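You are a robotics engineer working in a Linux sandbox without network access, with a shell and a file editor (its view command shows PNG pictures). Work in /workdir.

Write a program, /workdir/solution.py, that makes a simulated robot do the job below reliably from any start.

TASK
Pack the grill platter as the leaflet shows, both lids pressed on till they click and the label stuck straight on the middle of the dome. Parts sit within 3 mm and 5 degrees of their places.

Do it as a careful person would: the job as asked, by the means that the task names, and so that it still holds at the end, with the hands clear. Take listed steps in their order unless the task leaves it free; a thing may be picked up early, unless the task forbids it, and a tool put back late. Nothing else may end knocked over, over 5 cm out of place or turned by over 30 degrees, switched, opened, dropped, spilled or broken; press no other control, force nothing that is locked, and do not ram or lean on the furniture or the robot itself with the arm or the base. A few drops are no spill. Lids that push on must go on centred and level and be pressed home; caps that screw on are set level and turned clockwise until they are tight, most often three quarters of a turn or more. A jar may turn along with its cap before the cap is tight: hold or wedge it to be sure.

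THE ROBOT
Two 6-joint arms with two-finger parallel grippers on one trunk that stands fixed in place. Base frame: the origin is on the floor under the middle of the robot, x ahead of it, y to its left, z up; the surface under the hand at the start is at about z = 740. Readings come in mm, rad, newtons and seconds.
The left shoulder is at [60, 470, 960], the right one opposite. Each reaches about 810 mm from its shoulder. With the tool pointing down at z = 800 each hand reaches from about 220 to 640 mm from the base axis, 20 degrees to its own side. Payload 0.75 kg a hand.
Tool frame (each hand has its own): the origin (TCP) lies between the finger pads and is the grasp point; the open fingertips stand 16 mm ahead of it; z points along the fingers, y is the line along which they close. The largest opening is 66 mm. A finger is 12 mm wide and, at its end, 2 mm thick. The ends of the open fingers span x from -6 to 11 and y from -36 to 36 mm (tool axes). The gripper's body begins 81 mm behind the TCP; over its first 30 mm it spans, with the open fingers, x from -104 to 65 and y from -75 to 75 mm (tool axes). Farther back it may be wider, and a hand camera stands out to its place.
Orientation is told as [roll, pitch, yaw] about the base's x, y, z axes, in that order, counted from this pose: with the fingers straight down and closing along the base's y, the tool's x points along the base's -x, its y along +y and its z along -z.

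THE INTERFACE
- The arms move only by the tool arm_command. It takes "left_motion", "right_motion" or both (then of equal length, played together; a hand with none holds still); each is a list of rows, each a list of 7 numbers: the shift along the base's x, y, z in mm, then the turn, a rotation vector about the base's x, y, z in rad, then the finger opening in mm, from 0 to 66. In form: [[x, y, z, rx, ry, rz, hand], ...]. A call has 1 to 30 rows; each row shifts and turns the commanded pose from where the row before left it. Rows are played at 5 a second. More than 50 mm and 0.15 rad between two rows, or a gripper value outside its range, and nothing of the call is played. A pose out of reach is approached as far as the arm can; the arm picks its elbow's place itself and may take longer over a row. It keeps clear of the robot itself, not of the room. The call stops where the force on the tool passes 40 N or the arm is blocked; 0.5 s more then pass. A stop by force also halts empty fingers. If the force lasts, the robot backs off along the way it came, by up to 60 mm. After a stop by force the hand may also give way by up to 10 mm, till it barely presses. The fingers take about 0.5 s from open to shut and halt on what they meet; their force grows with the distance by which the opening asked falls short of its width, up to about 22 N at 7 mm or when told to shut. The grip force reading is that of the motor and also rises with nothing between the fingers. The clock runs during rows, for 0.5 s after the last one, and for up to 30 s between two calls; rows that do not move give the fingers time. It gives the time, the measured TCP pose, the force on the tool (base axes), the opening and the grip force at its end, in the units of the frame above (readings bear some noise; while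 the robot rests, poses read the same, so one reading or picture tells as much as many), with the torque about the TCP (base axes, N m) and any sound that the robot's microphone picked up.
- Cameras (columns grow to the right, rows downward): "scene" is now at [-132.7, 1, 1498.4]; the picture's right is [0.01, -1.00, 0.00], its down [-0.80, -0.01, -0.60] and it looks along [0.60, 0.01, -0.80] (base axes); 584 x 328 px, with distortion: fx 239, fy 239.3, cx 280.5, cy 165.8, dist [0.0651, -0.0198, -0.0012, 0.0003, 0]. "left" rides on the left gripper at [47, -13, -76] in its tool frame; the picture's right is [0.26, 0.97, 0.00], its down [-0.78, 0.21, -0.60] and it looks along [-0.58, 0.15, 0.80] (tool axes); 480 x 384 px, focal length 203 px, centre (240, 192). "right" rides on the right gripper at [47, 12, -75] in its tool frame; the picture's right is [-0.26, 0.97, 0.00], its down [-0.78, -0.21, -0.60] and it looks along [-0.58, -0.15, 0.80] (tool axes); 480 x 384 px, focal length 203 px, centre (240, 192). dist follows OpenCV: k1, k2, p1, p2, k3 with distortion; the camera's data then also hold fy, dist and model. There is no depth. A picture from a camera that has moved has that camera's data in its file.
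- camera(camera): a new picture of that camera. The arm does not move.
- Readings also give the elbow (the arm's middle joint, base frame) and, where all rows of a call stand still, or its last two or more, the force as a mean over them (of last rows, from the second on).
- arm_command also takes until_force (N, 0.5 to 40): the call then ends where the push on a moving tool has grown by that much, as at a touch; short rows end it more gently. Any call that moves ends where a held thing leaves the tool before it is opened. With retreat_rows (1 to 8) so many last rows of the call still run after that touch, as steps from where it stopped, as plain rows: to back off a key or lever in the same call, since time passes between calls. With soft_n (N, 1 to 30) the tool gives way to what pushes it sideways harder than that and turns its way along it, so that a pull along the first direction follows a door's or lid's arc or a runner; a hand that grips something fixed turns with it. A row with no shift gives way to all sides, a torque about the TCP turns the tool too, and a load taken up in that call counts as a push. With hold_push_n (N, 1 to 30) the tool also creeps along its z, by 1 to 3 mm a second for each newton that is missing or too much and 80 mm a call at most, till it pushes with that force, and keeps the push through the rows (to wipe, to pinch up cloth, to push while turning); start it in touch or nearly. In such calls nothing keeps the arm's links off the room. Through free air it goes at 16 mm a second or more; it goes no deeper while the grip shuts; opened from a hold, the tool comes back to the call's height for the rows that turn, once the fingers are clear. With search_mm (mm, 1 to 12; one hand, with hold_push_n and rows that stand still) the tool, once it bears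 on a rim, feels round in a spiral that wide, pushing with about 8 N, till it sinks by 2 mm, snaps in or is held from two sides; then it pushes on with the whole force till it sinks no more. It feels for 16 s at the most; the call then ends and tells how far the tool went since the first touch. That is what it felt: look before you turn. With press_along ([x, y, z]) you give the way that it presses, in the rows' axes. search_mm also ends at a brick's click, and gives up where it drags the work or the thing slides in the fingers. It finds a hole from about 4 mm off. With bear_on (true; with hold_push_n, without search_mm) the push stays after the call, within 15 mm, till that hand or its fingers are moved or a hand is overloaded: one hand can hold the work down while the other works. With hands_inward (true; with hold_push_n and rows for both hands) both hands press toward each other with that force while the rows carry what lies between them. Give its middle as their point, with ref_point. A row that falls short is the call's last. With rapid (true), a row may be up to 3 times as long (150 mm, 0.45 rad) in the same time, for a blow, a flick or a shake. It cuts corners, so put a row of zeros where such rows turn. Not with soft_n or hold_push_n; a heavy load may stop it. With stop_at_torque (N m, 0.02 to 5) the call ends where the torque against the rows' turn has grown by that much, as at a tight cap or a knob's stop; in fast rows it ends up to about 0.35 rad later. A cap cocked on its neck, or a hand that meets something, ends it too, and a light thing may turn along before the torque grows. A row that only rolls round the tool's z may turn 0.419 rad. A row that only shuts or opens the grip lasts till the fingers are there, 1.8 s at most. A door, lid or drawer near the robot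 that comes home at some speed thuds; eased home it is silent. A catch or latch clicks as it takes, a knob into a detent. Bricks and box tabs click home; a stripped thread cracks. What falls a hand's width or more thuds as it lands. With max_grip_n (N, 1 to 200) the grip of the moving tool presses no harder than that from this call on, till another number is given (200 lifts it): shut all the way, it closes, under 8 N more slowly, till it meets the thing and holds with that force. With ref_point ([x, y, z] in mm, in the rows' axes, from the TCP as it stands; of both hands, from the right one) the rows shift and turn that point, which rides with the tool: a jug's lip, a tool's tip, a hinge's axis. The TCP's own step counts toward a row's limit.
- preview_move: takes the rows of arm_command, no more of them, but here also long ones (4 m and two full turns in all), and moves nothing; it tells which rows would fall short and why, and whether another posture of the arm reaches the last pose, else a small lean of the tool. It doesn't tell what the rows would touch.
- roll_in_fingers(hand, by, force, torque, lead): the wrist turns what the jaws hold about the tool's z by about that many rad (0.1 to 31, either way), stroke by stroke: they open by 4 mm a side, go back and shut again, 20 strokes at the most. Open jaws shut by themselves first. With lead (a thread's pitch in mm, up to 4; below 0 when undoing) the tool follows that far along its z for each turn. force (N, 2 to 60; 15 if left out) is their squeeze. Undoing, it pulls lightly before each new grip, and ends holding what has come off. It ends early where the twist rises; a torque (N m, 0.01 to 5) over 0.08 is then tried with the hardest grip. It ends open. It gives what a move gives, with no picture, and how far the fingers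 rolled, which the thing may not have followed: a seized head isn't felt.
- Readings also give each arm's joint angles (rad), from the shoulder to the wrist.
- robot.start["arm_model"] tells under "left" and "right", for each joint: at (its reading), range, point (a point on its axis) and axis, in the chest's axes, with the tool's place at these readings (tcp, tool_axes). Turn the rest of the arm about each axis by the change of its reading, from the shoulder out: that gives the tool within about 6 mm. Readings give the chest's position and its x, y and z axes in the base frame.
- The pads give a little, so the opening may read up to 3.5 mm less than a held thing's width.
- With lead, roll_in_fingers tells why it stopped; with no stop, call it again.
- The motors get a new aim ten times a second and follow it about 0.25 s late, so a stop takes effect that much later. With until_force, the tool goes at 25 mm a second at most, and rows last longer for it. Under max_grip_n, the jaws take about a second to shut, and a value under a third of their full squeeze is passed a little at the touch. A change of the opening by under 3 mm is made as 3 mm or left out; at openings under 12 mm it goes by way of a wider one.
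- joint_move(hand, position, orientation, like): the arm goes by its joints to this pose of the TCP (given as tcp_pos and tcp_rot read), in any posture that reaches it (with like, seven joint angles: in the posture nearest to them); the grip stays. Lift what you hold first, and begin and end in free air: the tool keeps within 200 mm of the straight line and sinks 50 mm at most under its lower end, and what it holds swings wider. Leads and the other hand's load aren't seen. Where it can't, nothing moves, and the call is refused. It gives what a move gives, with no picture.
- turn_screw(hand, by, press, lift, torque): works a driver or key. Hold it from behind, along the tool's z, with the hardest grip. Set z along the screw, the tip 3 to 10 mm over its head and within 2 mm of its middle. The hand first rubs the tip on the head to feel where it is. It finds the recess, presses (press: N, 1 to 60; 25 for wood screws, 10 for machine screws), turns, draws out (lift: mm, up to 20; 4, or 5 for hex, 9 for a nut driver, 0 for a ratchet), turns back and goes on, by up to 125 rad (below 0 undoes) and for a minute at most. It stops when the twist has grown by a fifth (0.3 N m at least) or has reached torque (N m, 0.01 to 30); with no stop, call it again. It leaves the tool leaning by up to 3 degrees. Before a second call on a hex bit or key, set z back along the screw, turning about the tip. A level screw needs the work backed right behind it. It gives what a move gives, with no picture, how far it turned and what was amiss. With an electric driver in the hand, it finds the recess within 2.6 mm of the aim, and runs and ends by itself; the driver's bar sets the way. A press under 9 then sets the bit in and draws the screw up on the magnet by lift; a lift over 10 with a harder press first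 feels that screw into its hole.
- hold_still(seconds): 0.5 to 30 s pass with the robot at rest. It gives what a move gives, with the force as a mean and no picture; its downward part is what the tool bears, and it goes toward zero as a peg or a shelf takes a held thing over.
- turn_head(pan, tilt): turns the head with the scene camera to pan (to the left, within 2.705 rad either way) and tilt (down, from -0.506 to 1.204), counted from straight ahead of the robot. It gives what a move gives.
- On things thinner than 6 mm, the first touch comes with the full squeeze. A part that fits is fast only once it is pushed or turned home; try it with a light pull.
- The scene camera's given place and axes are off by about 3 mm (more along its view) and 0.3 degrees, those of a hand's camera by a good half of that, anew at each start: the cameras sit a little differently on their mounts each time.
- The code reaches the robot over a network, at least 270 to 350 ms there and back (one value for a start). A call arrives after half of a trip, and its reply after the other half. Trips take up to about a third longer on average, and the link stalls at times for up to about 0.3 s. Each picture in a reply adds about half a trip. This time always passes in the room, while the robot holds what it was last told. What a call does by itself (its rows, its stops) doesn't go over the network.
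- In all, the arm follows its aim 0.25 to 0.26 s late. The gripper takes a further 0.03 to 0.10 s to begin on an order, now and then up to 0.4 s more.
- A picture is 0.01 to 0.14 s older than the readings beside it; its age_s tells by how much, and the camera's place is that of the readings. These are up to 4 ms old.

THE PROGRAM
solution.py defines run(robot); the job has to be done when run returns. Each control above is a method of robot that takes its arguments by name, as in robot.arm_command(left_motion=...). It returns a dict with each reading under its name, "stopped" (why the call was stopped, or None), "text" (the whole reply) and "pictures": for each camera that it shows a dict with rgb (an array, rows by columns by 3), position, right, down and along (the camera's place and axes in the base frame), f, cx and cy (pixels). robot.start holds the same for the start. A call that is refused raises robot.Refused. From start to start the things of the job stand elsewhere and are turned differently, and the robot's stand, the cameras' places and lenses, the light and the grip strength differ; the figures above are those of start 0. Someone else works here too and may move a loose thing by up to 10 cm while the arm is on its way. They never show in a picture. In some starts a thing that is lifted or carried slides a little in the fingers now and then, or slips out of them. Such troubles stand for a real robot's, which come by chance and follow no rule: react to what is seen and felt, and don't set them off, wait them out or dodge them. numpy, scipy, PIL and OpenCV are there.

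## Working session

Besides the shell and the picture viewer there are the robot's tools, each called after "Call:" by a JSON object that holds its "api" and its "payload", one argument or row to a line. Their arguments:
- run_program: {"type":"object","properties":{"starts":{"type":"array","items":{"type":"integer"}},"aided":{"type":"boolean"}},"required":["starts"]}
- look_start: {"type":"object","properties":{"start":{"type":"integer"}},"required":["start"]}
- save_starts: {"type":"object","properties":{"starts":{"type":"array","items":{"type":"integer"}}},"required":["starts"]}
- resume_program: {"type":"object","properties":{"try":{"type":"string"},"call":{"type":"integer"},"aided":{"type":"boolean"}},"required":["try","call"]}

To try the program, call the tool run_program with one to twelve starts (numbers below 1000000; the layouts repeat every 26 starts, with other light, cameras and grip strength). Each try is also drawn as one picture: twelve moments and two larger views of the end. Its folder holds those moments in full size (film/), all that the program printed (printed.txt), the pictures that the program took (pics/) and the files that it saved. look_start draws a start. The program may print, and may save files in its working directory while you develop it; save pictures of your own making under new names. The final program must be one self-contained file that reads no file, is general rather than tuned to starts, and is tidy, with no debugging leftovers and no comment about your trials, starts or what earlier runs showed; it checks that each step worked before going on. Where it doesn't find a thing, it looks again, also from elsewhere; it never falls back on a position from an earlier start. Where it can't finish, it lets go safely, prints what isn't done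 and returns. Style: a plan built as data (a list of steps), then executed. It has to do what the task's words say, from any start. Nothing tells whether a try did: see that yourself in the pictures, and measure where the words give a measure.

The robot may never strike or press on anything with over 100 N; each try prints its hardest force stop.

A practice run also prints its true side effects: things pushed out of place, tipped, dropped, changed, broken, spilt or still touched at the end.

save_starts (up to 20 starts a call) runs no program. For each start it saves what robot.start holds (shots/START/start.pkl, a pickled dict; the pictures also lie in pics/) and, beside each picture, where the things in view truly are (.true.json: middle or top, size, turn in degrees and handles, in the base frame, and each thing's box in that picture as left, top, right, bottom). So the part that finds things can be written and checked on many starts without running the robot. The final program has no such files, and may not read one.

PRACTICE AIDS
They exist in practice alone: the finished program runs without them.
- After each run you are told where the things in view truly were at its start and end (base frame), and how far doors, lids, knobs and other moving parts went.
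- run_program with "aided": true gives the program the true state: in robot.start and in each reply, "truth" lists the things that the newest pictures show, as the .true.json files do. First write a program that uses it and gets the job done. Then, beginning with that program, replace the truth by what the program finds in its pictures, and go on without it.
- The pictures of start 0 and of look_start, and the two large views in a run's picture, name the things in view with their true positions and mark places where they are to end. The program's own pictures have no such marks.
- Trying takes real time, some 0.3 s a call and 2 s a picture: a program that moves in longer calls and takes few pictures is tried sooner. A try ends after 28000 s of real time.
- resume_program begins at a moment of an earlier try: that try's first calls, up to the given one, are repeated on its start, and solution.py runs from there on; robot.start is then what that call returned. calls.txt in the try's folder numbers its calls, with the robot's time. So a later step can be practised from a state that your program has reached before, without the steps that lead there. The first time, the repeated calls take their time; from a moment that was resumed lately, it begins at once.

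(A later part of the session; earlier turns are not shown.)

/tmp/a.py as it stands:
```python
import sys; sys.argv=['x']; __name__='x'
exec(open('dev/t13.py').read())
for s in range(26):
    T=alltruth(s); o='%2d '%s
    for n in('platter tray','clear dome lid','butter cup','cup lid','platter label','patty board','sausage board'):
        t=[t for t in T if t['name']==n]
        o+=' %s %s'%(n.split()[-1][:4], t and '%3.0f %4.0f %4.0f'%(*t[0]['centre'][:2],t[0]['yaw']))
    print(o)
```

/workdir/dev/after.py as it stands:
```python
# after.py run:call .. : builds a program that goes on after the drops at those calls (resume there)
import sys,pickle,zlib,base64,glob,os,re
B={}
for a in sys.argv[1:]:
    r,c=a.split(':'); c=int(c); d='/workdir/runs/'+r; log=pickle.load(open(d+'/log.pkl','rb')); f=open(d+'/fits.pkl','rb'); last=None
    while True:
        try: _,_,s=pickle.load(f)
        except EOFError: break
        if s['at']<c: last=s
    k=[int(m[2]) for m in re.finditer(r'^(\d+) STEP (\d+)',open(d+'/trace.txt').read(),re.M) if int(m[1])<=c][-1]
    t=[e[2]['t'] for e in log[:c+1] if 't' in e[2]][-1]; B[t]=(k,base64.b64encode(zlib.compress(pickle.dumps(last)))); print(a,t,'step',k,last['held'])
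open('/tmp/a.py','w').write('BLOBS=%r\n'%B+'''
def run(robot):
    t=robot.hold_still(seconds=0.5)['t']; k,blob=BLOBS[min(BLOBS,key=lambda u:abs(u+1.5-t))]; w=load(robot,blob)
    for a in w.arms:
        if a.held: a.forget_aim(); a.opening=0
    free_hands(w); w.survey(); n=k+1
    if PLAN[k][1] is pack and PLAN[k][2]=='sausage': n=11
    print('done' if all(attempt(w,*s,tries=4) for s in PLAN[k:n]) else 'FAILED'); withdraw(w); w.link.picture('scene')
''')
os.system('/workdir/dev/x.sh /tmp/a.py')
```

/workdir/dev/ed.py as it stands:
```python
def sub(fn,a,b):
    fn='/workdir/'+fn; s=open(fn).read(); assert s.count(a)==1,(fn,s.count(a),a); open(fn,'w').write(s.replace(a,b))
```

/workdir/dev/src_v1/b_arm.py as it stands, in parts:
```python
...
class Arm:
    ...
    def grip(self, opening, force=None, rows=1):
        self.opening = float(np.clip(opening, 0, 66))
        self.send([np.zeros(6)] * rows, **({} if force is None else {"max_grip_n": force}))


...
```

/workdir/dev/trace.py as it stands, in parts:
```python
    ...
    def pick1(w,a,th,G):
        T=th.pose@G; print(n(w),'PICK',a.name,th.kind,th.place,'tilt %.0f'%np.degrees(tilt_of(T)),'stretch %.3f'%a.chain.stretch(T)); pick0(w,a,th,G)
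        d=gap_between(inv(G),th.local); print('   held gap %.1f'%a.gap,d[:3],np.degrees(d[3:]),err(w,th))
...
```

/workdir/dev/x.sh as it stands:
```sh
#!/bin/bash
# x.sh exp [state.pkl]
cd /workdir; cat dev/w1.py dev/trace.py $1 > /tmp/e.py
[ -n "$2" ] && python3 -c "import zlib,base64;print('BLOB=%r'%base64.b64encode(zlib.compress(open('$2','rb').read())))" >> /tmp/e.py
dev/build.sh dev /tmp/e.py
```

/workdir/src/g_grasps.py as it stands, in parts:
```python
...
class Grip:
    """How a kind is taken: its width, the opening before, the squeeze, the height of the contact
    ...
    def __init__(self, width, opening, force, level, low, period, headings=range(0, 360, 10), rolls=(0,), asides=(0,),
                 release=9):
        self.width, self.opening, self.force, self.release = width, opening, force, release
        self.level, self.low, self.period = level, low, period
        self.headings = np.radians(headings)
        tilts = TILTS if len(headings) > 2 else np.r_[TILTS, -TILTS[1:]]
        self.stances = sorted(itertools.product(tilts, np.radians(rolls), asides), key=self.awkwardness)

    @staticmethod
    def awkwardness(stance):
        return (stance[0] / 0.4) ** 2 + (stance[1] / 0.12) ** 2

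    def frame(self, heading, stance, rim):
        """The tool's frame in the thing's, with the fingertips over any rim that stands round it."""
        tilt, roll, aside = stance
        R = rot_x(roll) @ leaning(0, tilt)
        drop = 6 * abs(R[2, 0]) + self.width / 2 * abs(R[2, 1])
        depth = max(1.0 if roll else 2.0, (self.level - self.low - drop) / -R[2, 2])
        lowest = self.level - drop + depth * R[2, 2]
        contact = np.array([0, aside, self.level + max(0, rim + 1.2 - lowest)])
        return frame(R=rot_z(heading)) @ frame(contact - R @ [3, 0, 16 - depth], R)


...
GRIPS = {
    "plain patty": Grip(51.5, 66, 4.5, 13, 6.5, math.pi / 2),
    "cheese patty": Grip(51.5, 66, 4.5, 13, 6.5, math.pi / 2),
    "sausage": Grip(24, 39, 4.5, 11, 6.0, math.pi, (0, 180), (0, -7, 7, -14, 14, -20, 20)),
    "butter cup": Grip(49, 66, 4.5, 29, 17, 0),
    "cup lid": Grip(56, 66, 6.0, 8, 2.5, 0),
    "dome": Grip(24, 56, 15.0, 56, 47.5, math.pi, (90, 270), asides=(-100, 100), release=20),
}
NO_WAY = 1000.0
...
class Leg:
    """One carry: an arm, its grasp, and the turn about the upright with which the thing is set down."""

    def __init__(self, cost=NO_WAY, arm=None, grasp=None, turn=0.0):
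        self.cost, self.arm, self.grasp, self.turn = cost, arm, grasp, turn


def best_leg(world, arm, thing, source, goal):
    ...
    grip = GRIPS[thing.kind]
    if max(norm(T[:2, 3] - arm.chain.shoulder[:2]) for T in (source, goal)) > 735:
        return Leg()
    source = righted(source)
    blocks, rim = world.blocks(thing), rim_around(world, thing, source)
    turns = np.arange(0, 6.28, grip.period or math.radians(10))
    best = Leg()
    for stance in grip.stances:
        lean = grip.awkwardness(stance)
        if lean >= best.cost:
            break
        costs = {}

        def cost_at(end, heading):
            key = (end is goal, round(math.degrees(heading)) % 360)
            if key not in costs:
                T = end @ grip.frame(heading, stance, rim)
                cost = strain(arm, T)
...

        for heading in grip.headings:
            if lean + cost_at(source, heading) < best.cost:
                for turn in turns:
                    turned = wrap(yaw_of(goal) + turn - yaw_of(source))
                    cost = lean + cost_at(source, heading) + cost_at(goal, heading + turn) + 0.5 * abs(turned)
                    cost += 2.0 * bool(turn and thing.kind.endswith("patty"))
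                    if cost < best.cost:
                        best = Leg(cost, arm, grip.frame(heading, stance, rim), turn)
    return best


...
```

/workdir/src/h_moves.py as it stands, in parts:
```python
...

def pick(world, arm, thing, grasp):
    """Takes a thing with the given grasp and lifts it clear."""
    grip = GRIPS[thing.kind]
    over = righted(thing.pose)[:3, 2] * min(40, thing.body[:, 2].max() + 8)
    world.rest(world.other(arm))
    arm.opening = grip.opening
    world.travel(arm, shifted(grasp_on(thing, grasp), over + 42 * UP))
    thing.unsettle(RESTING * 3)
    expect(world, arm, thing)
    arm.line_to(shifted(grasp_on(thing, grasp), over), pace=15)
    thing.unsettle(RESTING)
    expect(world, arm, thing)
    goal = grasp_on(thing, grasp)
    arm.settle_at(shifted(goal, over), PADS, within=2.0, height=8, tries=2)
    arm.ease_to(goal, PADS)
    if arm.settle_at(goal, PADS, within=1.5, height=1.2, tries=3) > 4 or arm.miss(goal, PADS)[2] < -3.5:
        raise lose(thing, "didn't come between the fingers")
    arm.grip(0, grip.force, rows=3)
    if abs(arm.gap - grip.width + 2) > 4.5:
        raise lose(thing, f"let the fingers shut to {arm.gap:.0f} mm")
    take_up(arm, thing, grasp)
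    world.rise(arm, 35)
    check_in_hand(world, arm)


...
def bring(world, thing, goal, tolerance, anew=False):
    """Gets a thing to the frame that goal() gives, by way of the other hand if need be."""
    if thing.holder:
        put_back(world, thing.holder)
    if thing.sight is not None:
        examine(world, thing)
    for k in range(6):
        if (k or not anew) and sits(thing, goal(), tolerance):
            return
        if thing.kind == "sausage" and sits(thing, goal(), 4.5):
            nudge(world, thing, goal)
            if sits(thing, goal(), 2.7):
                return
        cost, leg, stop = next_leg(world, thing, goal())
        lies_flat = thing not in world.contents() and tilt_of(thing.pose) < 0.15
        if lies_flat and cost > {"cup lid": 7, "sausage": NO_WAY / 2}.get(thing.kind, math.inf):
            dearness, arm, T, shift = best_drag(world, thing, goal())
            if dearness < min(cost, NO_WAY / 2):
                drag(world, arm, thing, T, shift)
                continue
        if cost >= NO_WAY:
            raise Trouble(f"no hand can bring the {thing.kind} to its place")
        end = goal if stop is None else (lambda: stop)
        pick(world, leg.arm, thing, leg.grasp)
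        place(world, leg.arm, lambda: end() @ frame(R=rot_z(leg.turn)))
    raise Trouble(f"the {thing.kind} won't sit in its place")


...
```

```bash
cd /workdir; cat src/i_label.py src/e_find.py
```

```text
# ---------------------------------------------------------------- the label

def pinch(spot, heading, pitch, flip):
    """The tool's frame in the label's: the fingertips at a spot, one over the other, pointing down by pitch degrees."""
    R = leaning(math.radians(heading), math.radians(90 - pitch)) @ rot_z(flip * math.pi / 2)
    return frame(spot - R @ TIP, R)


def by_corner(heading, back=0, up=0, pitch=0):
    return pinch([32, -24, up] - back * rot_z(math.radians(heading))[:, 0], heading, pitch, 1)


def by_end(back=0, up=0, pitch=0):
    return pinch(np.array([-31 - back, 0, up]), 0, pitch, -1)


def planar(point, yaw):
    return frame((point[0], point[1], 0), rot_z(yaw))


def grasp_of(local):
    """The left tool's frame in the label's, had the label no droop."""
    return planar(apply(inv(local), TIP), yaw_of(inv(local) @ inv(by_end()))) @ by_end(-31)


FOLD = 14.2
PEELING = ((20, 4), (35, 6), (50, 10), (60, 16), (60, 26), (60, 40), (50, 60), (20, 80), (0, 90))
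MEETING = frame((470, 0, 930), rot_z(-math.pi / 4) @ rot_x(-0.3) @ rot_y(0.3))
LAYING_PITCH = math.radians(43)
DABS = [(x, y * k) for x, k in ((0, 1), (28, -1), (-28, 1)) for y in (-23, 0, 23)]


def peeling(start, grasp):
    """The tool's frames that roll the label back from where it lies."""
    return [shifted(start, UP * up) @ hinged((FOLD, 0, 0), rot_y(-math.radians(angle))) @ grasp for angle, up in PEELING]


def best_peel(arm, start):
    """The heading of the pinch and the arm's posture that keep the joints off their ends all through the peeling."""
    ways = []
    for heading in (90, 98, 106, 114):
        grasp = by_corner(heading, 0, 3, 20)
        for posture in arm.chain.postures(start @ by_corner(heading, 66, 40, 20)):
            path = [posture]
            for T in [start @ grasp] + peeling(start, grasp):
                path.append(None if path[-1] is None else arm.chain.solve(T, path[-1]))
            if path[-1] is not None:
                leeway = min(0.18, *(min(arm.chain.leeway(q).min(), abs(q[4]) - 0.2) for q in path))
                ways.append((heading / 1000 + abs(posture[3]) / 10000 - leeway, heading, posture))
    if not ways:
        raise Trouble("the label is out of reach")
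    return min(ways, key=lambda way: way[0])[1:]


def peel_label(world):
    """Pinches the label's free corner with the right hand and rolls it off the feeder."""
    arm, label, feeder = world.right, world.the("label"), world.the("feeder")
    world.rest(world.left)
    arm.opening = 20
    label.unsettle(RESTING * 3)
    if not world.look_at(arm, label.place, 170).agrees(label):
        raise lose(feeder, "doesn't show its label")
    heading, posture = best_peel(arm, level(label.pose))
    before, corner = by_corner(heading, 31, 3, 20), by_corner(heading, 0, 3, 20)
    world.travel(arm, level(label.pose) @ by_corner(heading, 66, 40, 20), posture=posture)
    if world.look(arm).denies(label):
        raise lose(feeder, "isn't where it should be")
    arm.line_to(level(label.pose) @ before, pace=15)
    world.look(arm, NARROW)
    start = level(label.pose)
    arm.settle_at(start @ before, TIP, within=2, height=2)
    arm.line_to(start @ corner, pace=8)
    arm.settle_at(start @ corner, TIP)
    arm.grip(0, 200, rows=3)
    grasp = inv(start) @ arm.pose
    label.origin, arm.held = start, label
    label.put(inv(by_corner(heading)), [3, 2, 3, 0.15, 0.1, 0.15], arm)
    for T in peeling(start, grasp):
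        arm.line_to(T, pace=8)


def pass_label(world):
    """Passes the label to the left hand, which takes it by the end that it will lay it with."""
    giver, taker, label = world.right, world.left, world.the("label")
    world.travel(giver, MEETING @ inv(label.local), pace=30)
    taker.opening = 30
    world.travel(taker, label.pose @ by_end(70, 60, 35))
    if not world.look(taker, WIDEST).agrees(label, share=0.4):
        raise Trouble("the label isn't in the right hand")
    taker.line_to(label.pose @ by_end(35, 10, 20), pace=15)
    world.look(taker, NARROW)
    taker.line_to(label.pose @ by_end(0, 0, 10), pace=8)
    taker.settle_at(label.pose @ by_end(0, 0, 10), TIP, within=1.5)
    taker.grip(0, 200, rows=3)
    away = label.pose[:3, :3] @ [50, -50, 0]
    pinched = inv(grasp_of(inv(taker.pose) @ label.pose))
    giver.held, taker.held = None, label
    label.put(pinched, [3, 2, 3, 0.15, 0.1, 0.15], taker)
    giver.grip(24, rows=2)
    giver.line_to(shifted(giver.pose, away), pace=8)
    taker.line_to(MEETING @ inv(pinched))
    if not world.look_at(giver, label.place, 170, WIDEST).agrees(label, share=0.4):
        raise Trouble("the label isn't in the left hand")
    seen = inv(grasp_of(label.local))
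    slid = np.linalg.norm(apply(seen, label.body) - apply(pinched, label.body), axis=1).max() > 5
    label.put(seen if slid else pinched, [1, 1, 1, 0.1, 0.02, 0.1], taker)


def lay_label(world):
    """Lets the label's free end down on the dome, slides it to the middle, and presses its fold on."""
    arm, label, dome = world.left, world.the("label"), world.the("dome")
    grasp, mend = grasp_of(label.local), np.eye(4)

    def goal():
        return dome.pose @ frame(UP * DOME_TOP)

    def tool_at(height):
        """The tool's frame with the fold so high over the dome, and the label's far edge kept in its place."""
        free = 42.5 + FOLD
        ahead = free - math.sqrt(free ** 2 - min(height, 42) ** 2)
        return goal() @ mend @ frame((ahead, 0, height)) @ hinged((-FOLD, 0, 0), rot_y(LAYING_PITCH)) @ grasp

    def lies_off(height):
        """Looks how the label's far end lies; gives how far it is off, and the mend that would set that right."""
        arm.settle_at(tool_at(height), middle, within=0.8, height=2, stiffness=80)
        world.unsettle_tray(1.0)
        label.put(goal() @ hinged((42.5, 0, 0), rot_y(height / 70)), [4, 4, 0.3, 0.005, 0.08, 0.06],
                  about=apply(goal(), (42.5, 0, 0)))
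        if not world.look(world.right).agrees(label, share=0.4):
            raise Trouble("the label doesn't lie on the dome")
        world.look(arm, NARROW)
        seen = inv(goal()) @ label.pose
        off = planar(apply(seen, (42.5, 0, 0)), yaw_of(seen)) @ frame((-42.5, 0, 0))
        lag = inv(goal()) @ arm.pose @ inv(tool_at(height)) @ goal()
        lag = planar(apply(lag, (0, 0, 0)), yaw_of(lag))
        return max(norm(off[:2, 3]), abs(yaw_of(off)) * 45), inv(off) @ lag @ mend

    middle = apply(inv(tool_at(5)), goal()[:3, 3])
    world.right.opening = 66
    world.rest(world.right)
    world.travel(arm, tool_at(75), pace=30)
    world.face(world.right, apply(goal(), (20, 0, 0)), 200)
    world.unsettle_tray(2.0)
    expect(world, world.right, dome)
    world.look(arm)
    arm.settle_at(tool_at(50), middle, within=1.5, height=3, stiffness=80)
    label.flat_from = FOLD
    for tolerance in (1.7, 2.0, 2.3, math.inf):
        arm.line_to(*[tool_at(height) for height in (42, 34, 26, 18)], pace=8)
        for _ in range(3):
            off, mend = lies_off(18)
            if off < 1.2:
                break
        for height in (18, 13, 9):
            arm.settle_at(tool_at(height), middle, within=0.8, height=2, stiffness=80)
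        off, mended = lies_off(5)
        if off < tolerance:
            break
        arm.line_to(*[tool_at(height) for height in (18, 26, 34, 42, 54)], pace=8)
        mend = mended
    T = arm.pose
    for force in (0.5, 2, 4):
        arm.press(shifted(T, -5 * UP), apply(inv(grasp), (-FOLD, 0, 0)), force)
    T = shifted(arm.pose, 4 * UP)
    arm.drive([arm.q])
    arm.held, arm.opening, label.flat_from = None, 12, -math.inf
    label.put(goal(), [2, 2, 0.3, 0.005, 0.005, 0.03])
    arm.ease_to(T, TIP)
    back = shifted(T, goal()[:3, :3] @ [-16, 0, 1])
    arm.line_to(back, back @ frame((0, 0, -25)), pace=5)
    world.rise(arm, 50)


def leave_label(world, arm):
    """Lets go of the label low over the bare table on the arm's own side."""
    spot = frame((380, 420 * arm.chain.side, TABLE + 20))
    world.travel(arm, spot @ pinch(np.zeros(3), 0, 50, -arm.chain.side), room=10)
    arm.held = None
    arm.grip(40, rows=2)
    arm.line_to(arm.pose @ frame((0, 0, -70)), pace=10)


def stick_label(world):
    label = world.the("label")
    if label.origin is None:
        peel_label(world)
    if world.right.held:
        pass_label(world)
    lay_label(world)


def smooth_label(world):
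    """Dabs the label down all over."""
    dome = world.the("dome")
    arm, touch = come_over(world, dome)
    for x, y in DABS:
        T = level(dome.pose) @ frame((x, y, 0)) @ touch
        arm.line_to(shifted(T, 7 * UP), pace=12)
        arm.press(T, TIP, 4)
        world.rise(arm, 10)
    world.rise(arm, 60)


def check_label(world):
    """Measures from both sides how the label lies on the dome."""
    label, dome = world.the("label"), world.the("dome")
    label.put(dome.pose @ frame(UP * DOME_TOP), [3, 3, 0.3, 0.005, 0.005, 0.05])
    for arm in world.arms:
        world.rest(world.other(arm))
        arm.opening = 66
        if not world.look_at(arm, label.place, 200).agrees(label, share=0.45):
            raise Trouble("the label doesn't show in the middle of the dome")
    seen = inv(dome.pose) @ label.pose
    print(f"The label is {norm(seen[:2, 3]):.1f} mm and {abs(math.degrees(yaw_of(seen))):.1f} degrees off its place.")


# ---------------------------------------------------------------- finding things

CELL = 3.0
GRID = np.stack(np.meshgrid(np.arange(190, 860, CELL), np.arange(-560, 830, CELL), indexing="ij"), -1)
WITHIN_REACH = GRID[..., 0] < 760
COUNTS = {"tray": 1, "feeder": 1, "patty board": 1, "sausage board": 1, "plain patty": 3, "cheese patty": 3,
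          "sausage": 4, "butter cup": 1, "cup lid": 1, "dome": 1}


def distances(point):
    return np.linalg.norm(GRID - point[:2], axis=-1)


def from_above(view, image, height):
    """An image of a view, laid on the level plane so high over the table; hidden cells are not a number."""
    uv, depth = view.project(np.dstack([GRID, np.full(GRID.shape[:2], TABLE + height)]))
    hidden = (sample(view.hidden, uv, cv2.INTER_NEAREST, 1) > 0) | (depth < 40)
    return np.where(hidden, np.nan, sample(image.astype(np.float32), uv)).astype(np.float32)


def band(top, yaw, a, b, r, inner, outer, middle=(0, 0)):
    """For every cell, the mean over a band along a rounded rectangle's outline, if half of it shows."""
    n = int((math.hypot(a, b) + max(outer, 0) + norm(middle)) / CELL) + 1
    cells = np.stack(np.meshgrid(*[np.arange(-n, n + 1) * CELL] * 2, indexing="ij"), -1) @ rot_z(yaw)[:2, :2]
    d = beyond_outline(cells[..., 0] - middle[0], cells[..., 1] - middle[1], a, b, r)
    weights = (np.clip((d - inner) / CELL + 0.5, 0, 1) * np.clip((outer - d) / CELL + 0.5, 0, 1)).astype(np.float32)
    sums = cv2.filter2D(np.dstack([np.nan_to_num(top), np.isfinite(top).astype(np.float32)]), -1,
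                        weights / weights.sum(), borderType=cv2.BORDER_CONSTANT)
    return np.where(sums[..., 1] > 0.5, sums[..., 0] / np.maximum(sums[..., 1], 0.5), np.nan)


def contrast(top, yaw, a, b, r, depth, middle=(0, 0)):
    """How much more of a colour lies just inside a rounded rectangle than just outside it."""
    return band(top, yaw, a, b, r, -depth, -2, middle) - band(top, yaw, a, b, r, 3, 11, middle)


def best_places(score_at, period, step, least, count=1, a=24, b=24):
    """The best-scoring middles and turns, as (score, x, y, yaw)."""
    yaws = np.arange(0, period, step)
    scores = np.nan_to_num(np.array([score_at(yaw) for yaw in yaws]), nan=-1)
    found = []
    for _ in range(count):
        at = np.array(np.unravel_index(scores.argmax(), scores.shape))
        peak = scores[tuple(at)]
        if peak < least:
            break
        near = scores[np.ix_(*[(k + np.arange(-1, 2)) % n for k, n in zip(at, scores.shape)])]
        lines = [np.moveaxis(near, axis, 0).max((1, 2)) for axis in range(3)]
        fine = [np.clip(0.5 * (u - w) / min(u - 2 * v + w, -1e-6), -0.5, 0.5) for u, v, w in lines]
        middle = GRID[at[1], at[2]] + np.array(fine[1:]) * CELL
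        found.append((peak, *middle, yaws[at[0]] + fine[0] * step * (len(yaws) > 2)))
        x, y = np.moveaxis((GRID - middle) @ rot_z(found[-1][3])[:2, :2], -1, 0)
        scores[:, beyond_outline(x, y, 1.8 * a, 1.8 * b, 1.8 * b) < 0] = -1
    return found


class Search:
    """Looks for the kinds of things in one view, by their colours and their shapes as seen from above."""

    def __init__(self, view):
        self.view = view
        light = view.maps["light"]
        self.brightness = light / np.nanmedian(from_above(view, light, 0))
        self.dark = np.clip((0.75 - self.brightness) / 0.3, 0, 1)
        red, yellow = (view.maps[colour] / light.clip(0.7) for colour in ("red", "yellow"))
        self.cheese = yellow / red.clip(0.3)
        self.butter = np.clip(yellow * 3 - 0.3, 0, 1) * (red < 0.8 * yellow) * (yellow < 1.4)
        self.meat = np.clip(red * 3 - 0.3, 0, 1) * (1 - self.butter)
        self.green = np.clip(view.maps["green"] * 1.5 - 0.2, 0, 1)
        self.known = {}

    def discs(self, image, height, radius, least, count=1, where=1):
        top = from_above(self.view, image, height)
        return best_places(lambda _: contrast(top, 0, radius, radius, radius, radius) * where, 1, 1, least, count)

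    def slabs(self, image, height, a, b, r, depth, least, step=0.087, count=1, where=1):
        top = from_above(self.view, image, height)
        return best_places(lambda yaw: contrast(top, yaw, a, b, r, depth) * where, math.pi, step, least, count, a, b)

    def shows(self, point):
        """Whether the view has a clear sight of a place and its surroundings."""
        uv = self.view.project(point + outline(40, 40, 40, 10, 15)[0])[0]
        return not sample(self.view.hidden, uv, cv2.INTER_NEAREST, 1).any()

    def where_food_may_lie(self):
        """Not on the leaflet's pictures, and not on the red band of the label."""
        where = GRID[..., 0] < 680
        for _, x, y, yaw in self.places("feeder"):
            stripe = apply(frame((x, y, TABLE), rot_z(yaw)) @ LABEL_ON_FEEDER, [0, 27, 0])
            sight = stripe - self.view.pose[:3, 3]
            where &= distances(stripe + sight * (TABLE + 19 - stripe[2]) / sight[2]) > 45
        return where

    def stray(self, thing, others):
        """The middle and lengthwise turn of a patch of a thing's colour near it that is none of the others, if any."""
        taken = np.zeros_like(self.view.hidden)
        for other in others:
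            self.view.cover(taken, apply(other.pose, other.body))
        image = {"butter cup": self.butter, "cup lid": self.green}.get(thing.kind, self.meat) * (1 - grown(taken, 3))
        top = np.nan_to_num(from_above(self.view, image, thing.body[:, 2].max()))
        dense = cv2.GaussianBlur(top * (distances(thing.place) < 130) * (GRID[..., 0] < 690), (0, 0), 3)
        if dense.max() < 0.45:
            return None
        patches = cv2.connectedComponents((dense > 0.4 * dense.max()).astype(np.uint8))[1]
        cells = GRID[patches == patches.flat[dense.argmax()]]
        return cells.mean(0), bearing((0, 0), np.linalg.svd(cells - cells.mean(0), full_matrices=False)[2][0])

    def places(self, kind):
        """The places of a kind, as (score, x, y, yaw)."""
            self.known[kind] = self.look_for(kind)
        return self.known[kind]

    def look_for(self, kind):
        view = self.view
        if kind == "tray":
            bare = self.slabs(self.dark, 20, 161, 121, 20, 14, 0.5, where=np.abs(GRID[..., 1]) < 560)
            return bare or self.places("closed platter")
        if kind == "closed platter":
            meat = from_above(view, self.meat, 19)
            packed = np.minimum(band(meat, 0, 60, 60, 60, -60, 60), 0.1) * 10
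            return self.slabs(np.clip((1.05 - self.brightness) / 0.35, 0, 1), 20, 161, 121, 20, 14, 0.35, where=packed)
        if kind == "dome" and self.places("tray") and self.places("tray") is self.known.get("closed platter"):
            return self.places("tray")
        if kind == "patty":
            return self.discs(self.meat, 19, 27, 0.65, 6, self.where_food_may_lie())
        if kind.endswith("patty"):
            cheese = from_above(view, self.cheese, 21)
            return [p for p in self.places("patty")
                    if (np.nanmean(cheese[distances(p[1:]) < 12]) > 0.7) == (kind == "cheese patty")]
        if kind == "sausage":
            return self.slabs(self.meat, 19, 55, 12.5, 12, 12, 0.6, 0.174, 4, self.where_food_may_lie())
        if kind == "butter cup":
            return self.discs(self.butter, 31, 22, 0.4, 1, WITHIN_REACH)
        if kind == "cup lid":
            return self.discs(self.green, 8, 29, 0.4, 1, WITHIN_REACH)
        if kind.endswith("board"):
            goods = np.array(self.places(kind.split()[0])).reshape(-1, 4)[:, 1:3]
            if len(goods) < 3:
                return []
            row = np.linalg.svd(goods - goods.mean(0))[2][0]
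            top, near = from_above(view, np.clip(self.brightness * 4 - 4, 0, 1), 8), distances(goods.mean(0)) < 45
            return best_places(lambda yaw: contrast(top, yaw, *BLOCKS[kind][0][2:4], 1, 10) * near * (
                abs(rot_z(yaw)[:2, 0] @ row) > 0.9), math.pi, 0.087, 0.1)
        if kind == "feeder":
            lid, stripe, paper = (from_above(view, image, 75) for image in (
                self.dark * (1 - self.meat), self.meat, (1 - self.dark) * (1 - self.meat)))
            y = LABEL_ON_FEEDER[1, 3]
            apart = np.all([distances(tray[1:]) > 215 for tray in self.places("tray")], 0)
            return best_places(lambda yaw: (
                band(lid, yaw, 54, 32, 1, -40, 0, (0, 20)) * band(paper, yaw, 40, 24, 1, -40, 0, (0, y - 8))
                * band(stripe, yaw, 40, 7, 1, -40, 0, (0, y + 27)) * apart), 2 * math.pi, 0.131, 0.42)
        # The clear dome shows by its two ribs, which are a little lighter than what lies round them.
        top = from_above(view, np.log(self.brightness + 0.03), 55)
        around = cv2.medianBlur((np.nan_to_num(top) * 80 + 128).clip(0, 255).astype(np.uint8), 31)
        relief = top - (around.astype(np.float32) - 128) / 80
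        relief = np.where(np.abs(relief) > 0.3, -0.05, relief.clip(-0.05, 0.08))
        return best_places(lambda yaw: np.minimum(*(
            band(relief, yaw, 11, 38, 1, -12, -1, (x, 0)) - band(np.abs(relief), yaw, 11, 38, 1, 7, 20, (x, 0))
            for x in (-100, 100))), math.pi, 0.087, 0.025)
```

```bash
cd /workdir; cp -r src dev/src_v2; cat dev/ed.py; cat dev/t15.py; grep -n "opening" src/*.py dev/w1.py dev/trace.py dev/drop.py dev/after.py | grep -v "arm.opening\|self.opening"; grep -n "pick" dev/w1.py dev/trace.py dev/drop.py dev/after.py
```

```text
def sub(fn,a,b):
    fn='/workdir/'+fn; s=open(fn).read(); assert s.count(a)==1,(fn,s.count(a),a); open(fn,'w').write(s.replace(a,b))
exec(open('/workdir/dev/fl.py').read())
import time
for n in sys.argv[1:]:
    n,_,i=n.partition(':'); r=Run(n); i=int(i) if i else max(r.fits); d=r.fits[i][-1][2]; w=restore(FakeRobot(r.log[0][2]),d); tray=w.the('tray')
    for t in w.things: t.lost=False
    s=min([t for t in w.all('sausage') if t not in w.contents()],key=lambda t:t.place[2]); L=inv(tray.pose)@s.pose; b=w.the('sausage board')
    print(n,i,L[:3,3],'flange gap %.1f'%beyond_outline(*apply(L,s.body)[:,:2].T,160,120,20).min(),'board gap %.1f'%beyond_outline(*apply(inv(b.pose)@s.pose,s.body)[:,:2].T,145,45,0).min())
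    goal=tray.pose@frame((0,-50.7,TRAY_FLOOR)); g=GRIPS['sausage']; B=w.blocks(s); src=level(s.pose)
    for op in (39,32,24):
      R=[]
      for st in g.stances:
        for h in g.headings:
            T=src@g.frame(h,st,-10)
            if strain(w.left,T)<50: R.append((float(round(room_around(apply(T,finger_shell(op)),B).min(),1)),np.degrees(st[:2]).round().tolist()))
      print('  ',op,sorted(R)[::-1][:3])
    c,leg,stop=next_leg(w,s,goal); d=best_drag(w,s,goal); print('   next_leg',round(c,1),'drag',d[0],d[3])
src/b_arm.py:223:    def grip(self, opening, force=None, rows=1):
src/g_grasps.py:6:    """How a kind is taken: its width, the opening before, the squeeze, the height of the contact
src/g_grasps.py:9:    def __init__(self, width, opening, force, level, low, period, headings=range(0, 360, 10), rolls=(0,), asides=(0,),
src/g_grasps.py:99:                    gaps = (grip.width + 7,) if end is goal else (grip.opening, grip.width)
src/h_moves.py:144:        arm.grip(opening, rows=2)
src/h_moves.py:166:        watcher.opening = 66
src/i_label.py:88:    taker.opening = 30
src/i_label.py:141:    world.right.opening = 66
dev/after.py:16:        if a.held: a.forget_aim(); a.opening=0
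dev/w1.py:20:    pickle.dump(d,open(fn,'wb'))
dev/w1.py:23:    w=restore(robot,pickle.loads(zlib.decompress(base64.b64decode(blob)))); w.link.call('hold_still',seconds=0.5)
dev/trace.py:12:        pickle.dump((a.name,A[1],save(w,None)),_ff); _ff.flush()
dev/trace.py:35:    pick0=pick
dev/trace.py:36:    def pick1(w,a,th,G):
dev/trace.py:37:        T=th.pose@G; print(n(w),'PICK',a.name,th.kind,th.place,'tilt %.0f'%np.degrees(tilt_of(T)),'stretch %.3f'%a.chain.stretch(T)); pick0(w,a,th,G)
dev/trace.py:39:    g['pick']=pick1
dev/after.py:2:import sys,pickle,zlib,base64,glob,os,re
dev/after.py:5:    r,c=a.split(':'); c=int(c); d='/workdir/runs/'+r; log=pickle.load(open(d+'/log.pkl','rb')); f=open(d+'/fits.pkl','rb'); last=None
dev/after.py:7:        try: _,_,s=pickle.load(f)
dev/after.py:11:    t=[e[2]['t'] for e in log[:c+1] if 't' in e[2]][-1]; B[t]=(k,base64.b64encode(zlib.compress(pickle.dumps(last)))); print(a,t,'step',k,last['held'])
```

```bash
cd /workdir; python3 - <<'E'
import sys; sys.path.insert(0,'dev')
from ed import sub
sub('src/g_grasps.py','''    """How a kind is taken: its width, the opening before, the squeeze, the height of the contact
    and of the lowest fingertip, the turn that leaves it looking the same, and the ways to come at it."""

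    def __init__(self, width, opening, force, level, low, period, headings=range(0, 360, 10), rolls=(0,), asides=(0,),
                 release=9):
        self.width, self.opening, self.force, self.release = width, opening, force, release
''','''    """How a kind is taken: its width, the openings before (the best first), the squeeze, the height of the
    contact and of the lowest fingertip, the turn that leaves it looking the same, and the ways to come at it."""

    def __init__(self, width, openings, force, level, low, period, headings=range(0, 360, 10), rolls=(0,), asides=(0,),
                 release=9):
        self.width, self.openings, self.force, self.release = width, openings, force, release
''')
sub('src/g_grasps.py','''np.radians(rolls), asides), key=self.awkwardness)

    @staticmethod
    def awkwardness(stance):
        return (stance[0] / 0.4) ** 2 + (stance[1] / 0.12) ** 2
''','''np.radians(rolls), asides, openings), key=self.awkwardness)

    def awkwardness(self, stance):
        tilt, roll, _, opening = stance
        return (tilt / 0.4) ** 2 + (roll / 0.12) ** 2 + 3 * (self.openings[0] - opening)
''')
sub('src/g_grasps.py',"tilt, roll, aside = stance","tilt, roll, aside, _ = stance")
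sub('src/g_grasps.py','''    "plain patty": Grip(51.5, 66, 4.5, 13, 6.5, math.pi / 2),
    "cheese patty": Grip(51.5, 66, 4.5, 13, 6.5, math.pi / 2),
    "sausage": Grip(24, 39, 4.5, 11, 6.0, math.pi, (0, 180), (0, -7, 7, -14, 14, -20, 20)),
    "butter cup": Grip(49, 66, 4.5, 29, 17, 0),
    "cup lid": Grip(56, 66, 6.0, 8, 2.5, 0),
    "dome": Grip(24, 56, 15.0,''','''    "plain patty": Grip(51.5, (66,), 4.5, 13, 6.5, math.pi / 2),
    "cheese patty": Grip(51.5, (66,), 4.5, 13, 6.5, math.pi / 2),
    "sausage": Grip(24, (39, 31), 4.5, 11, 6.0, math.pi, (0, 180), (0, -7, 7, -14, 14, -20, 20)),
    "butter cup": Grip(49, (66,), 4.5, 29, 17, 0),
    "cup lid": Grip(56, (66,), 6.0, 8, 2.5, 0),
    "dome": Grip(24, (56,), 15.0,''')
sub('src/g_grasps.py','''    """One carry: an arm, its grasp, and the turn about the upright with which the thing is set down."""

    def __init__(self, cost=NO_WAY, arm=None, grasp=None, turn=0.0):
        self.cost, self.arm, self.grasp, self.turn = cost, arm, grasp, turn
''','''    """One carry: an arm, its grasp and opening, and the turn about the upright with which the thing is set down."""

    def __init__(self, cost=NO_WAY, arm=None, grasp=None, opening=None, turn=0.0):
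        self.cost, self.arm, self.grasp, self.opening, self.turn = cost, arm, grasp, opening, turn
''')
sub('src/g_grasps.py',"        lean = grip.awkwardness(stance)\n","        lean, opening = grip.awkwardness(stance), stance[3]\n")
sub('src/g_grasps.py',"else (grip.opening, grip.width)","else (opening, grip.width)")
sub('src/g_grasps.py',"grip.frame(heading, stance, rim), turn)","grip.frame(heading, stance, rim), opening, turn)")
sub('src/h_moves.py','''def pick(world, arm, thing, grasp):
    """Takes a thing with the given grasp and lifts it clear."""''','''def pick(world, arm, thing, grasp, opening):
    """Takes a thing with the given grasp and lifts it clear."""''')
sub('src/h_moves.py',"    arm.opening = grip.opening\n","    arm.opening = opening\n")
sub('src/h_moves.py',"pick(world, leg.arm, thing, leg.grasp)","pick(world, leg.arm, thing, leg.grasp, leg.opening)")
sub('dev/trace.py',"def pick1(w,a,th,G):","def pick1(w,a,th,G,op):")
sub('dev/trace.py',"pick0(w,a,th,G)","pick0(w,a,th,G,op)")
E
cat dev/drop.py; cat dev/trace.py | sed -n 30,60p; export OMP_NUM_THREADS=1 OPENBLAS_NUM_THREADS=1; dev/x.sh dev/none.py; python3 dev/t15.py 050_start55:13 050_start55
```

```text
def _drops():
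    g=globals(); S=dict(rng=None,todo=dict(DROP),armed=None)
    def rng(w):
        if S['rng'] is None: S['rng']=np.random.default_rng(int(abs(w.link.robot.start['left_tcp_pos'][0]*10))+SEED)
        return S['rng']
    carry0=carry
    def carry1(w,a,goal):
        k=a.held.kind
        if S['todo'].get(k,0)>0:
            S['todo'][k]-=1
            if S['todo'][k]==0 or S['todo'][k]%2==0 and 'patty' in k: S['armed']=rng(w).uniform(0.1,1); S['w']=w
        carry0(w,a,goal)
    g['carry']=carry1
    send0=Arm.send
    def send(a,rows,**o):
        if S['armed'] is None or not a.held: return send0(a,rows,**o)
        j=int(S['armed']*min(len(rows)-4,26)); S['armed']=None
        R=[[float(v) for v in r]+[0.0 if i<j else min(66.,a.gap+12)] for i,r in enumerate(rows[:j+4])]
        a.link.call('arm_command',**{a.name+'_motion':R}); a.link.call('arm_command',**{a.name+'_motion':[[0]*7]*3}); a.link.picture('scene'); a.read(); a.forget_aim()
        say(len(a.link.robot.log)-1,'DROPPED',a.held.kind,'row',j,'of',len(rows),err(S['w'],a.held)); return 'the held thing left the tool'
    Arm.send=send
    place0=place
    def place1(w,a,goal):
        if a.held.kind=='sausage' and OFFS and len([t for t in w.contents() if t.kind=='sausage'])<len(OFFS):
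            d=rng(w).choice([-1,1])*OFFS.pop(); return place0(w,a,lambda: goal()@frame((d,0,0)))
        return place0(w,a,goal)
    g['place']=place1
    nudge0=nudge
    def nudge1(w,s,goal):
        def o(): return apply(inv(goal()),s.place)[:2]
        b=o(); n=len(w.link.robot.log); nudge0(w,s,goal); say(n,'NUDGE',goal()[:2,3],b,'->',o(),len(w.link.robot.log)-n,'calls',err(w,s),'| tray',err(w,w.the('tray'))[:20])
    g['nudge']=nudge1
    del PLAN[LAST:]
    def err(w,th):
        c=[t for t in (w.link.robot.truth or []) if KN.get(t['name'],t['name'])==th.kind]
        if not c: return ''
        t=min(c,key=lambda t:norm(np.array(t['centre'])-th.place)); return 'truth %s z%s yaw %.0f tilt %s'%(np.array(t['centre'][:2])-th.place[:2],t['foot_top_z'],t['yaw'],t['tilt'])
    g['err']=err
    pick0=pick
    def pick1(w,a,th,G,op):
        T=th.pose@G; print(n(w),'PICK',a.name,th.kind,th.place,'tilt %.0f'%np.degrees(tilt_of(T)),'stretch %.3f'%a.chain.stretch(T)); pick0(w,a,th,G,op)
        d=gap_between(inv(G),th.local); print('   held gap %.1f'%a.gap,d[:3],np.degrees(d[3:]),err(w,th))
    g['pick']=pick1
    drag0=drag
    def drag1(w,a,th,T,s):
        p=th.place; print(n(w),'DRAG',a.name,p,s,'tilt %.0f'%np.degrees(tilt_of(T))); drag0(w,a,th,T,s); print('   went',th.place-p,err(w,th))
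    g['drag']=drag1
    place0=place
    def place1(w,a,goal):
        th=a.held; place0(w,a,goal); print(n(w),'SET',th.kind,'off',th.place-goal()[:3,3],err(w,th),'| tray',err(w,w.the('tray'))[:20])
    g['place']=place1
    settle0=World.settle
    def settle(w,th,m,yaw,eye):
        settle0(w,th,m,yaw,eye); print('  ',n(w),'found',th.kind,th.place,'%.0f'%np.degrees(yaw),err(w,th))
    World.settle=settle
    t0=Trouble.__init__
    def t1(s,*a): t0(s,*a); print('TROUBLE',*a)
    Trouble.__init__=t1
    at0=attempt
    def at1(w,name,*A,**K):
        k=[i for i,s in enumerate(PLAN) if s[0]==name and (A[0] is not pack or s[3]==A[2])][0]; save(w,'state%02d.pkl'%k)
        print(n(w),'STEP',k,name,'t',w.link.readings['t']); return at0(w,name,*A,**K)
    g['attempt']=at1
    for nm in('peel_label','pass_label','lay_label','press_home'):
2447 solution.py
050_start55 13 [ 51.7 -132.9   0.1] flange gap 1.4 board gap 13.1
   39 [(-2.5, [47.0, 0.0]), (-2.5, [47.0, 0.0]), (-2.5, [44.0, 0.0])]
   32 [(-3.7, [0.0, 7.0]), (-3.7, [0.0, 7.0]), (-3.7, [0.0, -7.0])]
   24 [(-0.9, [0.0, 20.0]), (-0.9, [0.0, 20.0]), (-0.9, [0.0, -20.0])]
   next_leg 1000.0 drag 1000.0 None
050_start55 54 [ 51.8 -140.3   0.1] flange gap 8.7 board gap 5.1
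   39 [(-2.6, [0.0, 20.0]), (-2.6, [0.0, 20.0]), (-2.6, [0.0, -20.0])]
   32 [(0.0, [0.0, 14.0]), (0.0, [0.0, 14.0]), (0.0, [0.0, -14.0])]
   24 [(2.6, [21.0, -14.0]), (2.6, [21.0, -14.0]), (2.6, [8.0, -7.0])]
   next_leg 34.3 drag 4.178016481207216 [-14.0   0.5   0.0]
```

```bash
cd /workdir; export OMP_NUM_THREADS=1 OPENBLAS_NUM_THREADS=1; cat dev/after.py; python3 dev/after.py 042_start55:254
```

```text
# after.py run:call .. : builds a program that goes on after the drops at those calls (resume there)
import sys,pickle,zlib,base64,glob,os,re
B={}
for a in sys.argv[1:]:
    r,c=a.split(':'); c=int(c); d='/workdir/runs/'+r; log=pickle.load(open(d+'/log.pkl','rb')); f=open(d+'/fits.pkl','rb'); last=None
    while True:
        try: _,_,s=pickle.load(f)
        except EOFError: break
        if s['at']<c: last=s
    k=[int(m[2]) for m in re.finditer(r'^(\d+) STEP (\d+)',open(d+'/trace.txt').read(),re.M) if int(m[1])<=c][-1]
    t=[e[2]['t'] for e in log[:c+1] if 't' in e[2]][-1]; B[t]=(k,base64.b64encode(zlib.compress(pickle.dumps(last)))); print(a,t,'step',k,last['held'])
open('/tmp/a.py','w').write('BLOBS=%r\n'%B+'''
def run(robot):
    t=robot.hold_still(seconds=0.5)['t']; k,blob=BLOBS[min(BLOBS,key=lambda u:abs(u+1.5-t))]; w=load(robot,blob)
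    for a in w.arms:
        if a.held: a.forget_aim(); a.opening=0
    free_hands(w); w.survey(); n=k+1
    if PLAN[k][1] is pack and PLAN[k][2]=='sausage': n=11
    print('done' if all(attempt(w,*s,tries=4) for s in PLAN[k:n]) else 'FAILED'); withdraw(w); w.link.picture('scene')
''')
os.system('/workdir/dev/x.sh /tmp/a.py')
2455 solution.py
042_start55:254 629.8 step 9 {'left': 11, 'right': None}
```

Call:
{"api": "resume_program", "payload": {
  "try": "042_start55",
  "call": 254,
  "aided": true
}}

```text
start 55: the program ran to its end; ended at 826 s after 82 calls; force stops 0; side effects: none; picture: runs/054_start55/film.png
truly, at the start (base frame, mm): platter tray middle [541.0, 189.0, 753.0], turned -92.0 degrees; plain patty middle [339.0, -59.0, 757.0], turned -86.0 degrees; cheese-topped patty middle [429.0, -52.0, 758.0], turned -86.0 degrees; plain patty middle [345.0, -143.0, 757.0], turned -86.0 degrees; cheese-topped patty middle [435.0, -137.0, 758.0], turned -86.0 degrees; plain patty middle [351.0, -228.0, 757.0], turned -86.0 degrees; cheese-topped patty middle [441.0, -222.0, 758.0], turned -86.0 degrees; beef sausage middle [322.0, 308.0, 759.0], turned -94.0 degrees; beef sausage middle [312.0, 168.0, 759.0], turned -94.0 degrees; beef sausage middle [372.0, 304.0, 759.0], turned -94.0 degrees; beef sausage middle [362.0, 165.0, 759.0], turned -94.0 degrees; butter cup middle [540.0, -30.0, 756.0], turned -94.0 degrees; platter label middle [607.0, -144.0, 815.0], turned -103.0 degrees; cup lid middle [614.0, -35.0, 745.0], turned -90.0 degrees; clear dome lid middle [470.0, 532.0, 771.0], turned -1.0 degrees; patty board middle [390.0, -140.0, 744.0], turned -86.0 degrees
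truly, at the end (base frame, mm): platter tray middle [541.0, 189.0, 753.0], turned -92.0 degrees; plain patty middle [615.0, 290.0, 753.0], turned -92.0 degrees; cheese-topped patty middle [545.0, 293.0, 754.0], turned -92.0 degrees; plain patty middle [475.0, 295.0, 753.0], turned 88.0 degrees; cheese-topped patty middle [609.0, 82.0, 754.0], turned -92.0 degrees; plain patty middle [539.0, 84.0, 753.0], turned 87.0 degrees; cheese-topped patty middle [467.0, 87.0, 754.0], turned -2.0 degrees; beef sausage middle [628.0, 188.0, 755.0], turned -92.0 degrees; beef sausage middle [492.0, 191.0, 755.0], turned -92.0 degrees; beef sausage middle [454.0, 191.0, 755.0], turned -90.0 degrees; beef sausage middle [592.0, 187.0, 755.0], turned -91.0 degrees; butter cup middle [540.0, -30.0, 756.0], turned -94.0 degrees; platter label middle [607.0, -144.0, 815.0], turned -103.0 degrees; cup lid middle [614.0, -35.0, 745.0], turned -90.0 degrees; clear dome lid middle [470.0, 532.0, 771.0], turned -1.0 degrees; sausage board middle [342.0, 236.0, 744.0], turned -94.0 degrees
Trying to pack a sausage: no hand can bring the sausage to its place
done
```

```bash
cd /workdir; grep -v -e ' look ' -e ' ease ' runs/054_start55/trace.txt | cut -c1-220; awk 'length>120{print FILENAME": "FNR": "length}' src/*.py; python3 -m pyflakes --version 2>/dev/null; cat src/c_things.py | head -90
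```

```text
   3 found sausage [470.7 146.0 743.6] 88 truth [-16.7  45.0] z[744.0, 767.0] yaw -90 tilt 0
8 STEP 9 pack a sausage t 645.9
   10 found sausage [413.2 159.8 740.0] 87 truth [ -7.2 -17.8] z[740.0, 763.0] yaw -93 tilt 0
   12 found sausage [408.8 154.2 740.0] 89 truth [ -2.8 -12.2] z[740.0, 763.0] yaw -93 tilt 0
13 EXAMINED sausage [412.6 145.6 740.0] tilt 0 mid [412.6 145.6 751.4] 1s truth [ -6.6  -3.6] z[740.0, 763.0] yaw -93 tilt 0
TROUBLE no hand can bring the sausage to its place
18 PICK left sausage [368.6 167.4 748.0] tilt 17 stretch 0.626
   held gap 22.0 [ -0.2  -0.1   0.9] [  0.5  -0.8  -0.2] truth [ -6.0  -4.1] z[778.0, 803.0] yaw -94 tilt 3
41 SET sausage off [  0.0   1.0   0.0] truth [ -4.7  -6.2] z[744.0, 767.0] yaw -92 tilt 0 | tray truth [ -5.0  -4.4] 
41 STEP 10 pack a sausage t 734.5
41 DRAG left [412.6 146.1 740.0] [-22.0   0.8   0.0] tilt 0
    46 press 1.25 miss [ -0.6   2.8  -2.7] F [  2.6  -2.0   1.3] clicks 0 
    52 press 1.25 miss [  0.1   0.7  -0.2] F [  2.3  -2.0   1.3] clicks 0 
   went [-14.3  -1.2  -0.0] truth [ -6.3  -0.8] z[736.0, 767.0] yaw -93 tilt 72
55 PICK left sausage [398.3 144.8 740.0] tilt 7 stretch 0.810
   held gap 22.3 [ -0.3   0.1  -0.6] [ -0.6  -0.4   0.2] truth [ -5.4  -2.6] z[770.0, 800.0] yaw -94 tilt 73
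79 SET sausage off [  1.3   0.4   0.0] truth [ -5.8  -5.6] z[740.0, 771.0] yaw -92 tilt 72 | tray truth [ -6.3  -6.0] 
src/a_geom.py: 208: 121
src/g_grasps.py: 124: 124
src/h_moves.py: 327: 121
src/i_label.py: 37: 121


# ---------------------------------------------------------------- the things

def sausage_body():
    rings = []
    for x, r in ((10, 11.5), (30, 11.2), (43, 10.8), (48, 9.7), (51.5, 7.2), (55.3, 1.5)):
        ring = outline(r, r, r, 0, r / 4)[0]
        rings += [np.c_[np.full(len(ring), k * x), ring[:, 0], ring[:, 1] + 11.3] for k in (1, -1)]
    return np.vstack(rings)


TRAY_FLOOR, RING_RIM, SLOT_RIM = 3.6, 6.0, 9.2
PLAIN_POCKETS = [(-104, 70), (-104, -70), (104, 0)]
CHEESE_POCKETS = [(-104, 0), (104, 70), (104, -70)]
ROUND_POCKETS = PLAIN_POCKETS + CHEESE_POCKETS
LONG_POCKETS = [(0, y) for y in (86.5, -86.5, 50.7, -50.7)]
LEAFLET = {"plain patty": PLAIN_POCKETS, "cheese patty": CHEESE_POCKETS, "sausage": LONG_POCKETS,
           "butter cup": [(0, 0)]}
FOOD = tuple(LEAFLET)
MEATS = FOOD[:3]


def tray_walls():
    """Edges of the tray's upright faces, which look darker than its level ones.

    Gives points, the way each face looks, and +1 where the face rises from the edge, -1 where it hangs.
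    """
    walls = [((0, 0), 147.3, 107.2, 8, 2.8, -1, 1), ((0, 0), 152.1, 112.1, 9, 25.4, -1, -1)]
    for centre, inner in [(c, 28) for c in ROUND_POCKETS] + [((0, 0), 22.5)]:
        outer = inner + 4.4
        walls += [(centre, inner, inner, inner, TRAY_FLOOR, -1, 1), (centre, inner, inner, inner, 7.4, -1, -1),
                  (centre, outer, outer, outer, 8.1, 1, -1), (centre, outer, outer, outer, TRAY_FLOOR, 1, 1)]
    for centre in LONG_POCKETS:
        walls += [(centre, 58.1, 13.4, 5, TRAY_FLOOR, -1, 1), (centre, 58.6, 14.1, 5, 10, -1, -1)]
    parts = []
    for centre, a, b, r, z, facing, rises in walls:
        points, normals = outline(a, b, r, z, 5)
        parts.append(np.c_[points + [*centre, 0], normals * facing, np.full(len(points), rises)])
    parts = np.vstack(parts)
    return parts[:, :3], parts[:, 3:6], parts[:, 6]


TRAY_WALLS = tray_walls()
PATTY = lathe((23, 0), (24.8, 3), (25.6, 8.5), (25, 14), (23.3, 17.5))
CHEESE = box(-16.6, 16.6, -16.6, 16.6, 17.5, 19.5) @ rot_z(0.35).T

DOME_TOP = 45.0
DOME_SEAT = frame((0, 0, 18.5))
LID_SEAT = frame((0, 0, 24))
RIB_TOPS = [box(x - 11, x + 11, -39.1, 39.1, 59.3, 59.3) for x in (-100.2, 100.2)]
RIBS = [np.vstack([top, box(x - 12, x + 12, -40, 40, 44, 44)]) for top, x in zip(RIB_TOPS, (-100.2, 100.2))]
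LABEL_ON_FEEDER = frame((0, -52.8, 75))
LABEL_PAPER, LABEL_BAND = box(-42.5, 42.5, -35, 20.5, 0, 0.1), box(-42.5, 42.5, 20.5, 35, 0, 0.1)

# Each kind: its convex body (origin under its middle) and the colour that sets it off.
KINDS = {
    "tray": (np.vstack([outline(159.8, 119.6, 20, 23.7, 3)[0], outline(159.8, 119.6, 20, 19, 3)[0],
                        outline(156, 116, 17, 26, 3)[0], outline(149, 109, 10, 0, 3)[0]]), "dark"),
    "plain patty": (PATTY, "red"),
    "cheese patty": (np.vstack([PATTY, CHEESE]), "red"),
    "sausage": (sausage_body(), "red"),
    "butter cup": (lathe((20, 0), (24.5, 31), (24.5, 32)), "yellow"),
    "cup lid": (lathe((27.6, 0), (27.7, 10), (27, 11)), "green"),
    "feeder": (box(-58.8, 58.8, -54.2, 54.2, 0, 71.7), "dark"),
    "dome": (np.vstack([outline(166.3, 125, 22, 0)[0], outline(143, 102.8, 12, 42.3)[0], DOME_TOP * UP]), "clear"),
    "label": (box(-42.5, 42.5, -35, 35, 0, 0.1), "white"),
    "patty board": (box(-130, 130, -95, 95, 0, 8), "light"),
    "sausage board": (box(-145, 145, -45, 45, 0, 8), "light"),
}

# The room that each kind takes, as rounded blocks: middle x, y, half sides, corner radius, top, wall if hollow.
BLOCKS = {
    "tray": [(0, 0, 150, 110, 10, TRAY_FLOOR, 0), (0, 0, 160, 120, 20, 26, 9)],
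    "plain patty": [(0, 0, 26, 26, 26, 18, 0)],
    "cheese patty": [(0, 0, 26, 26, 26, 20, 0)],
    "sausage": [(0, 0, 55, 12, 12, 15, 0), (0, 0, 51, 8, 8, 23, 0)],
    "butter cup": [(0, 0, 24.5, 24.5, 24.5, 32, 0)],
    "cup lid": [(0, 0, 28, 28, 28, 11, 0)],
    "feeder": [(0, -4, 60, 60, 0, 75, 0)],
    "label": [(0, 0, 43, 36, 0, 1, 0)],
    "dome": [(0, 0, 165, 125, 22, 22, 0), (0, 0, 153, 113, 15, DOME_TOP, 0),
             (-100, 0, 12, 40, 2, 62, 0), (100, 0, 12, 40, 2, 62, 0)],
    "patty board": [(0, 0, 130, 95, 0, 8, 0)],
    "sausage board": [(0, 0, 145, 45, 0, 8, 0)],
}
BUTTER, LID_TOP = lathe((22.3, 31)), lathe((27.4, 10.7))

TIP = np.array([3.0, 0.0, 16.0])
```

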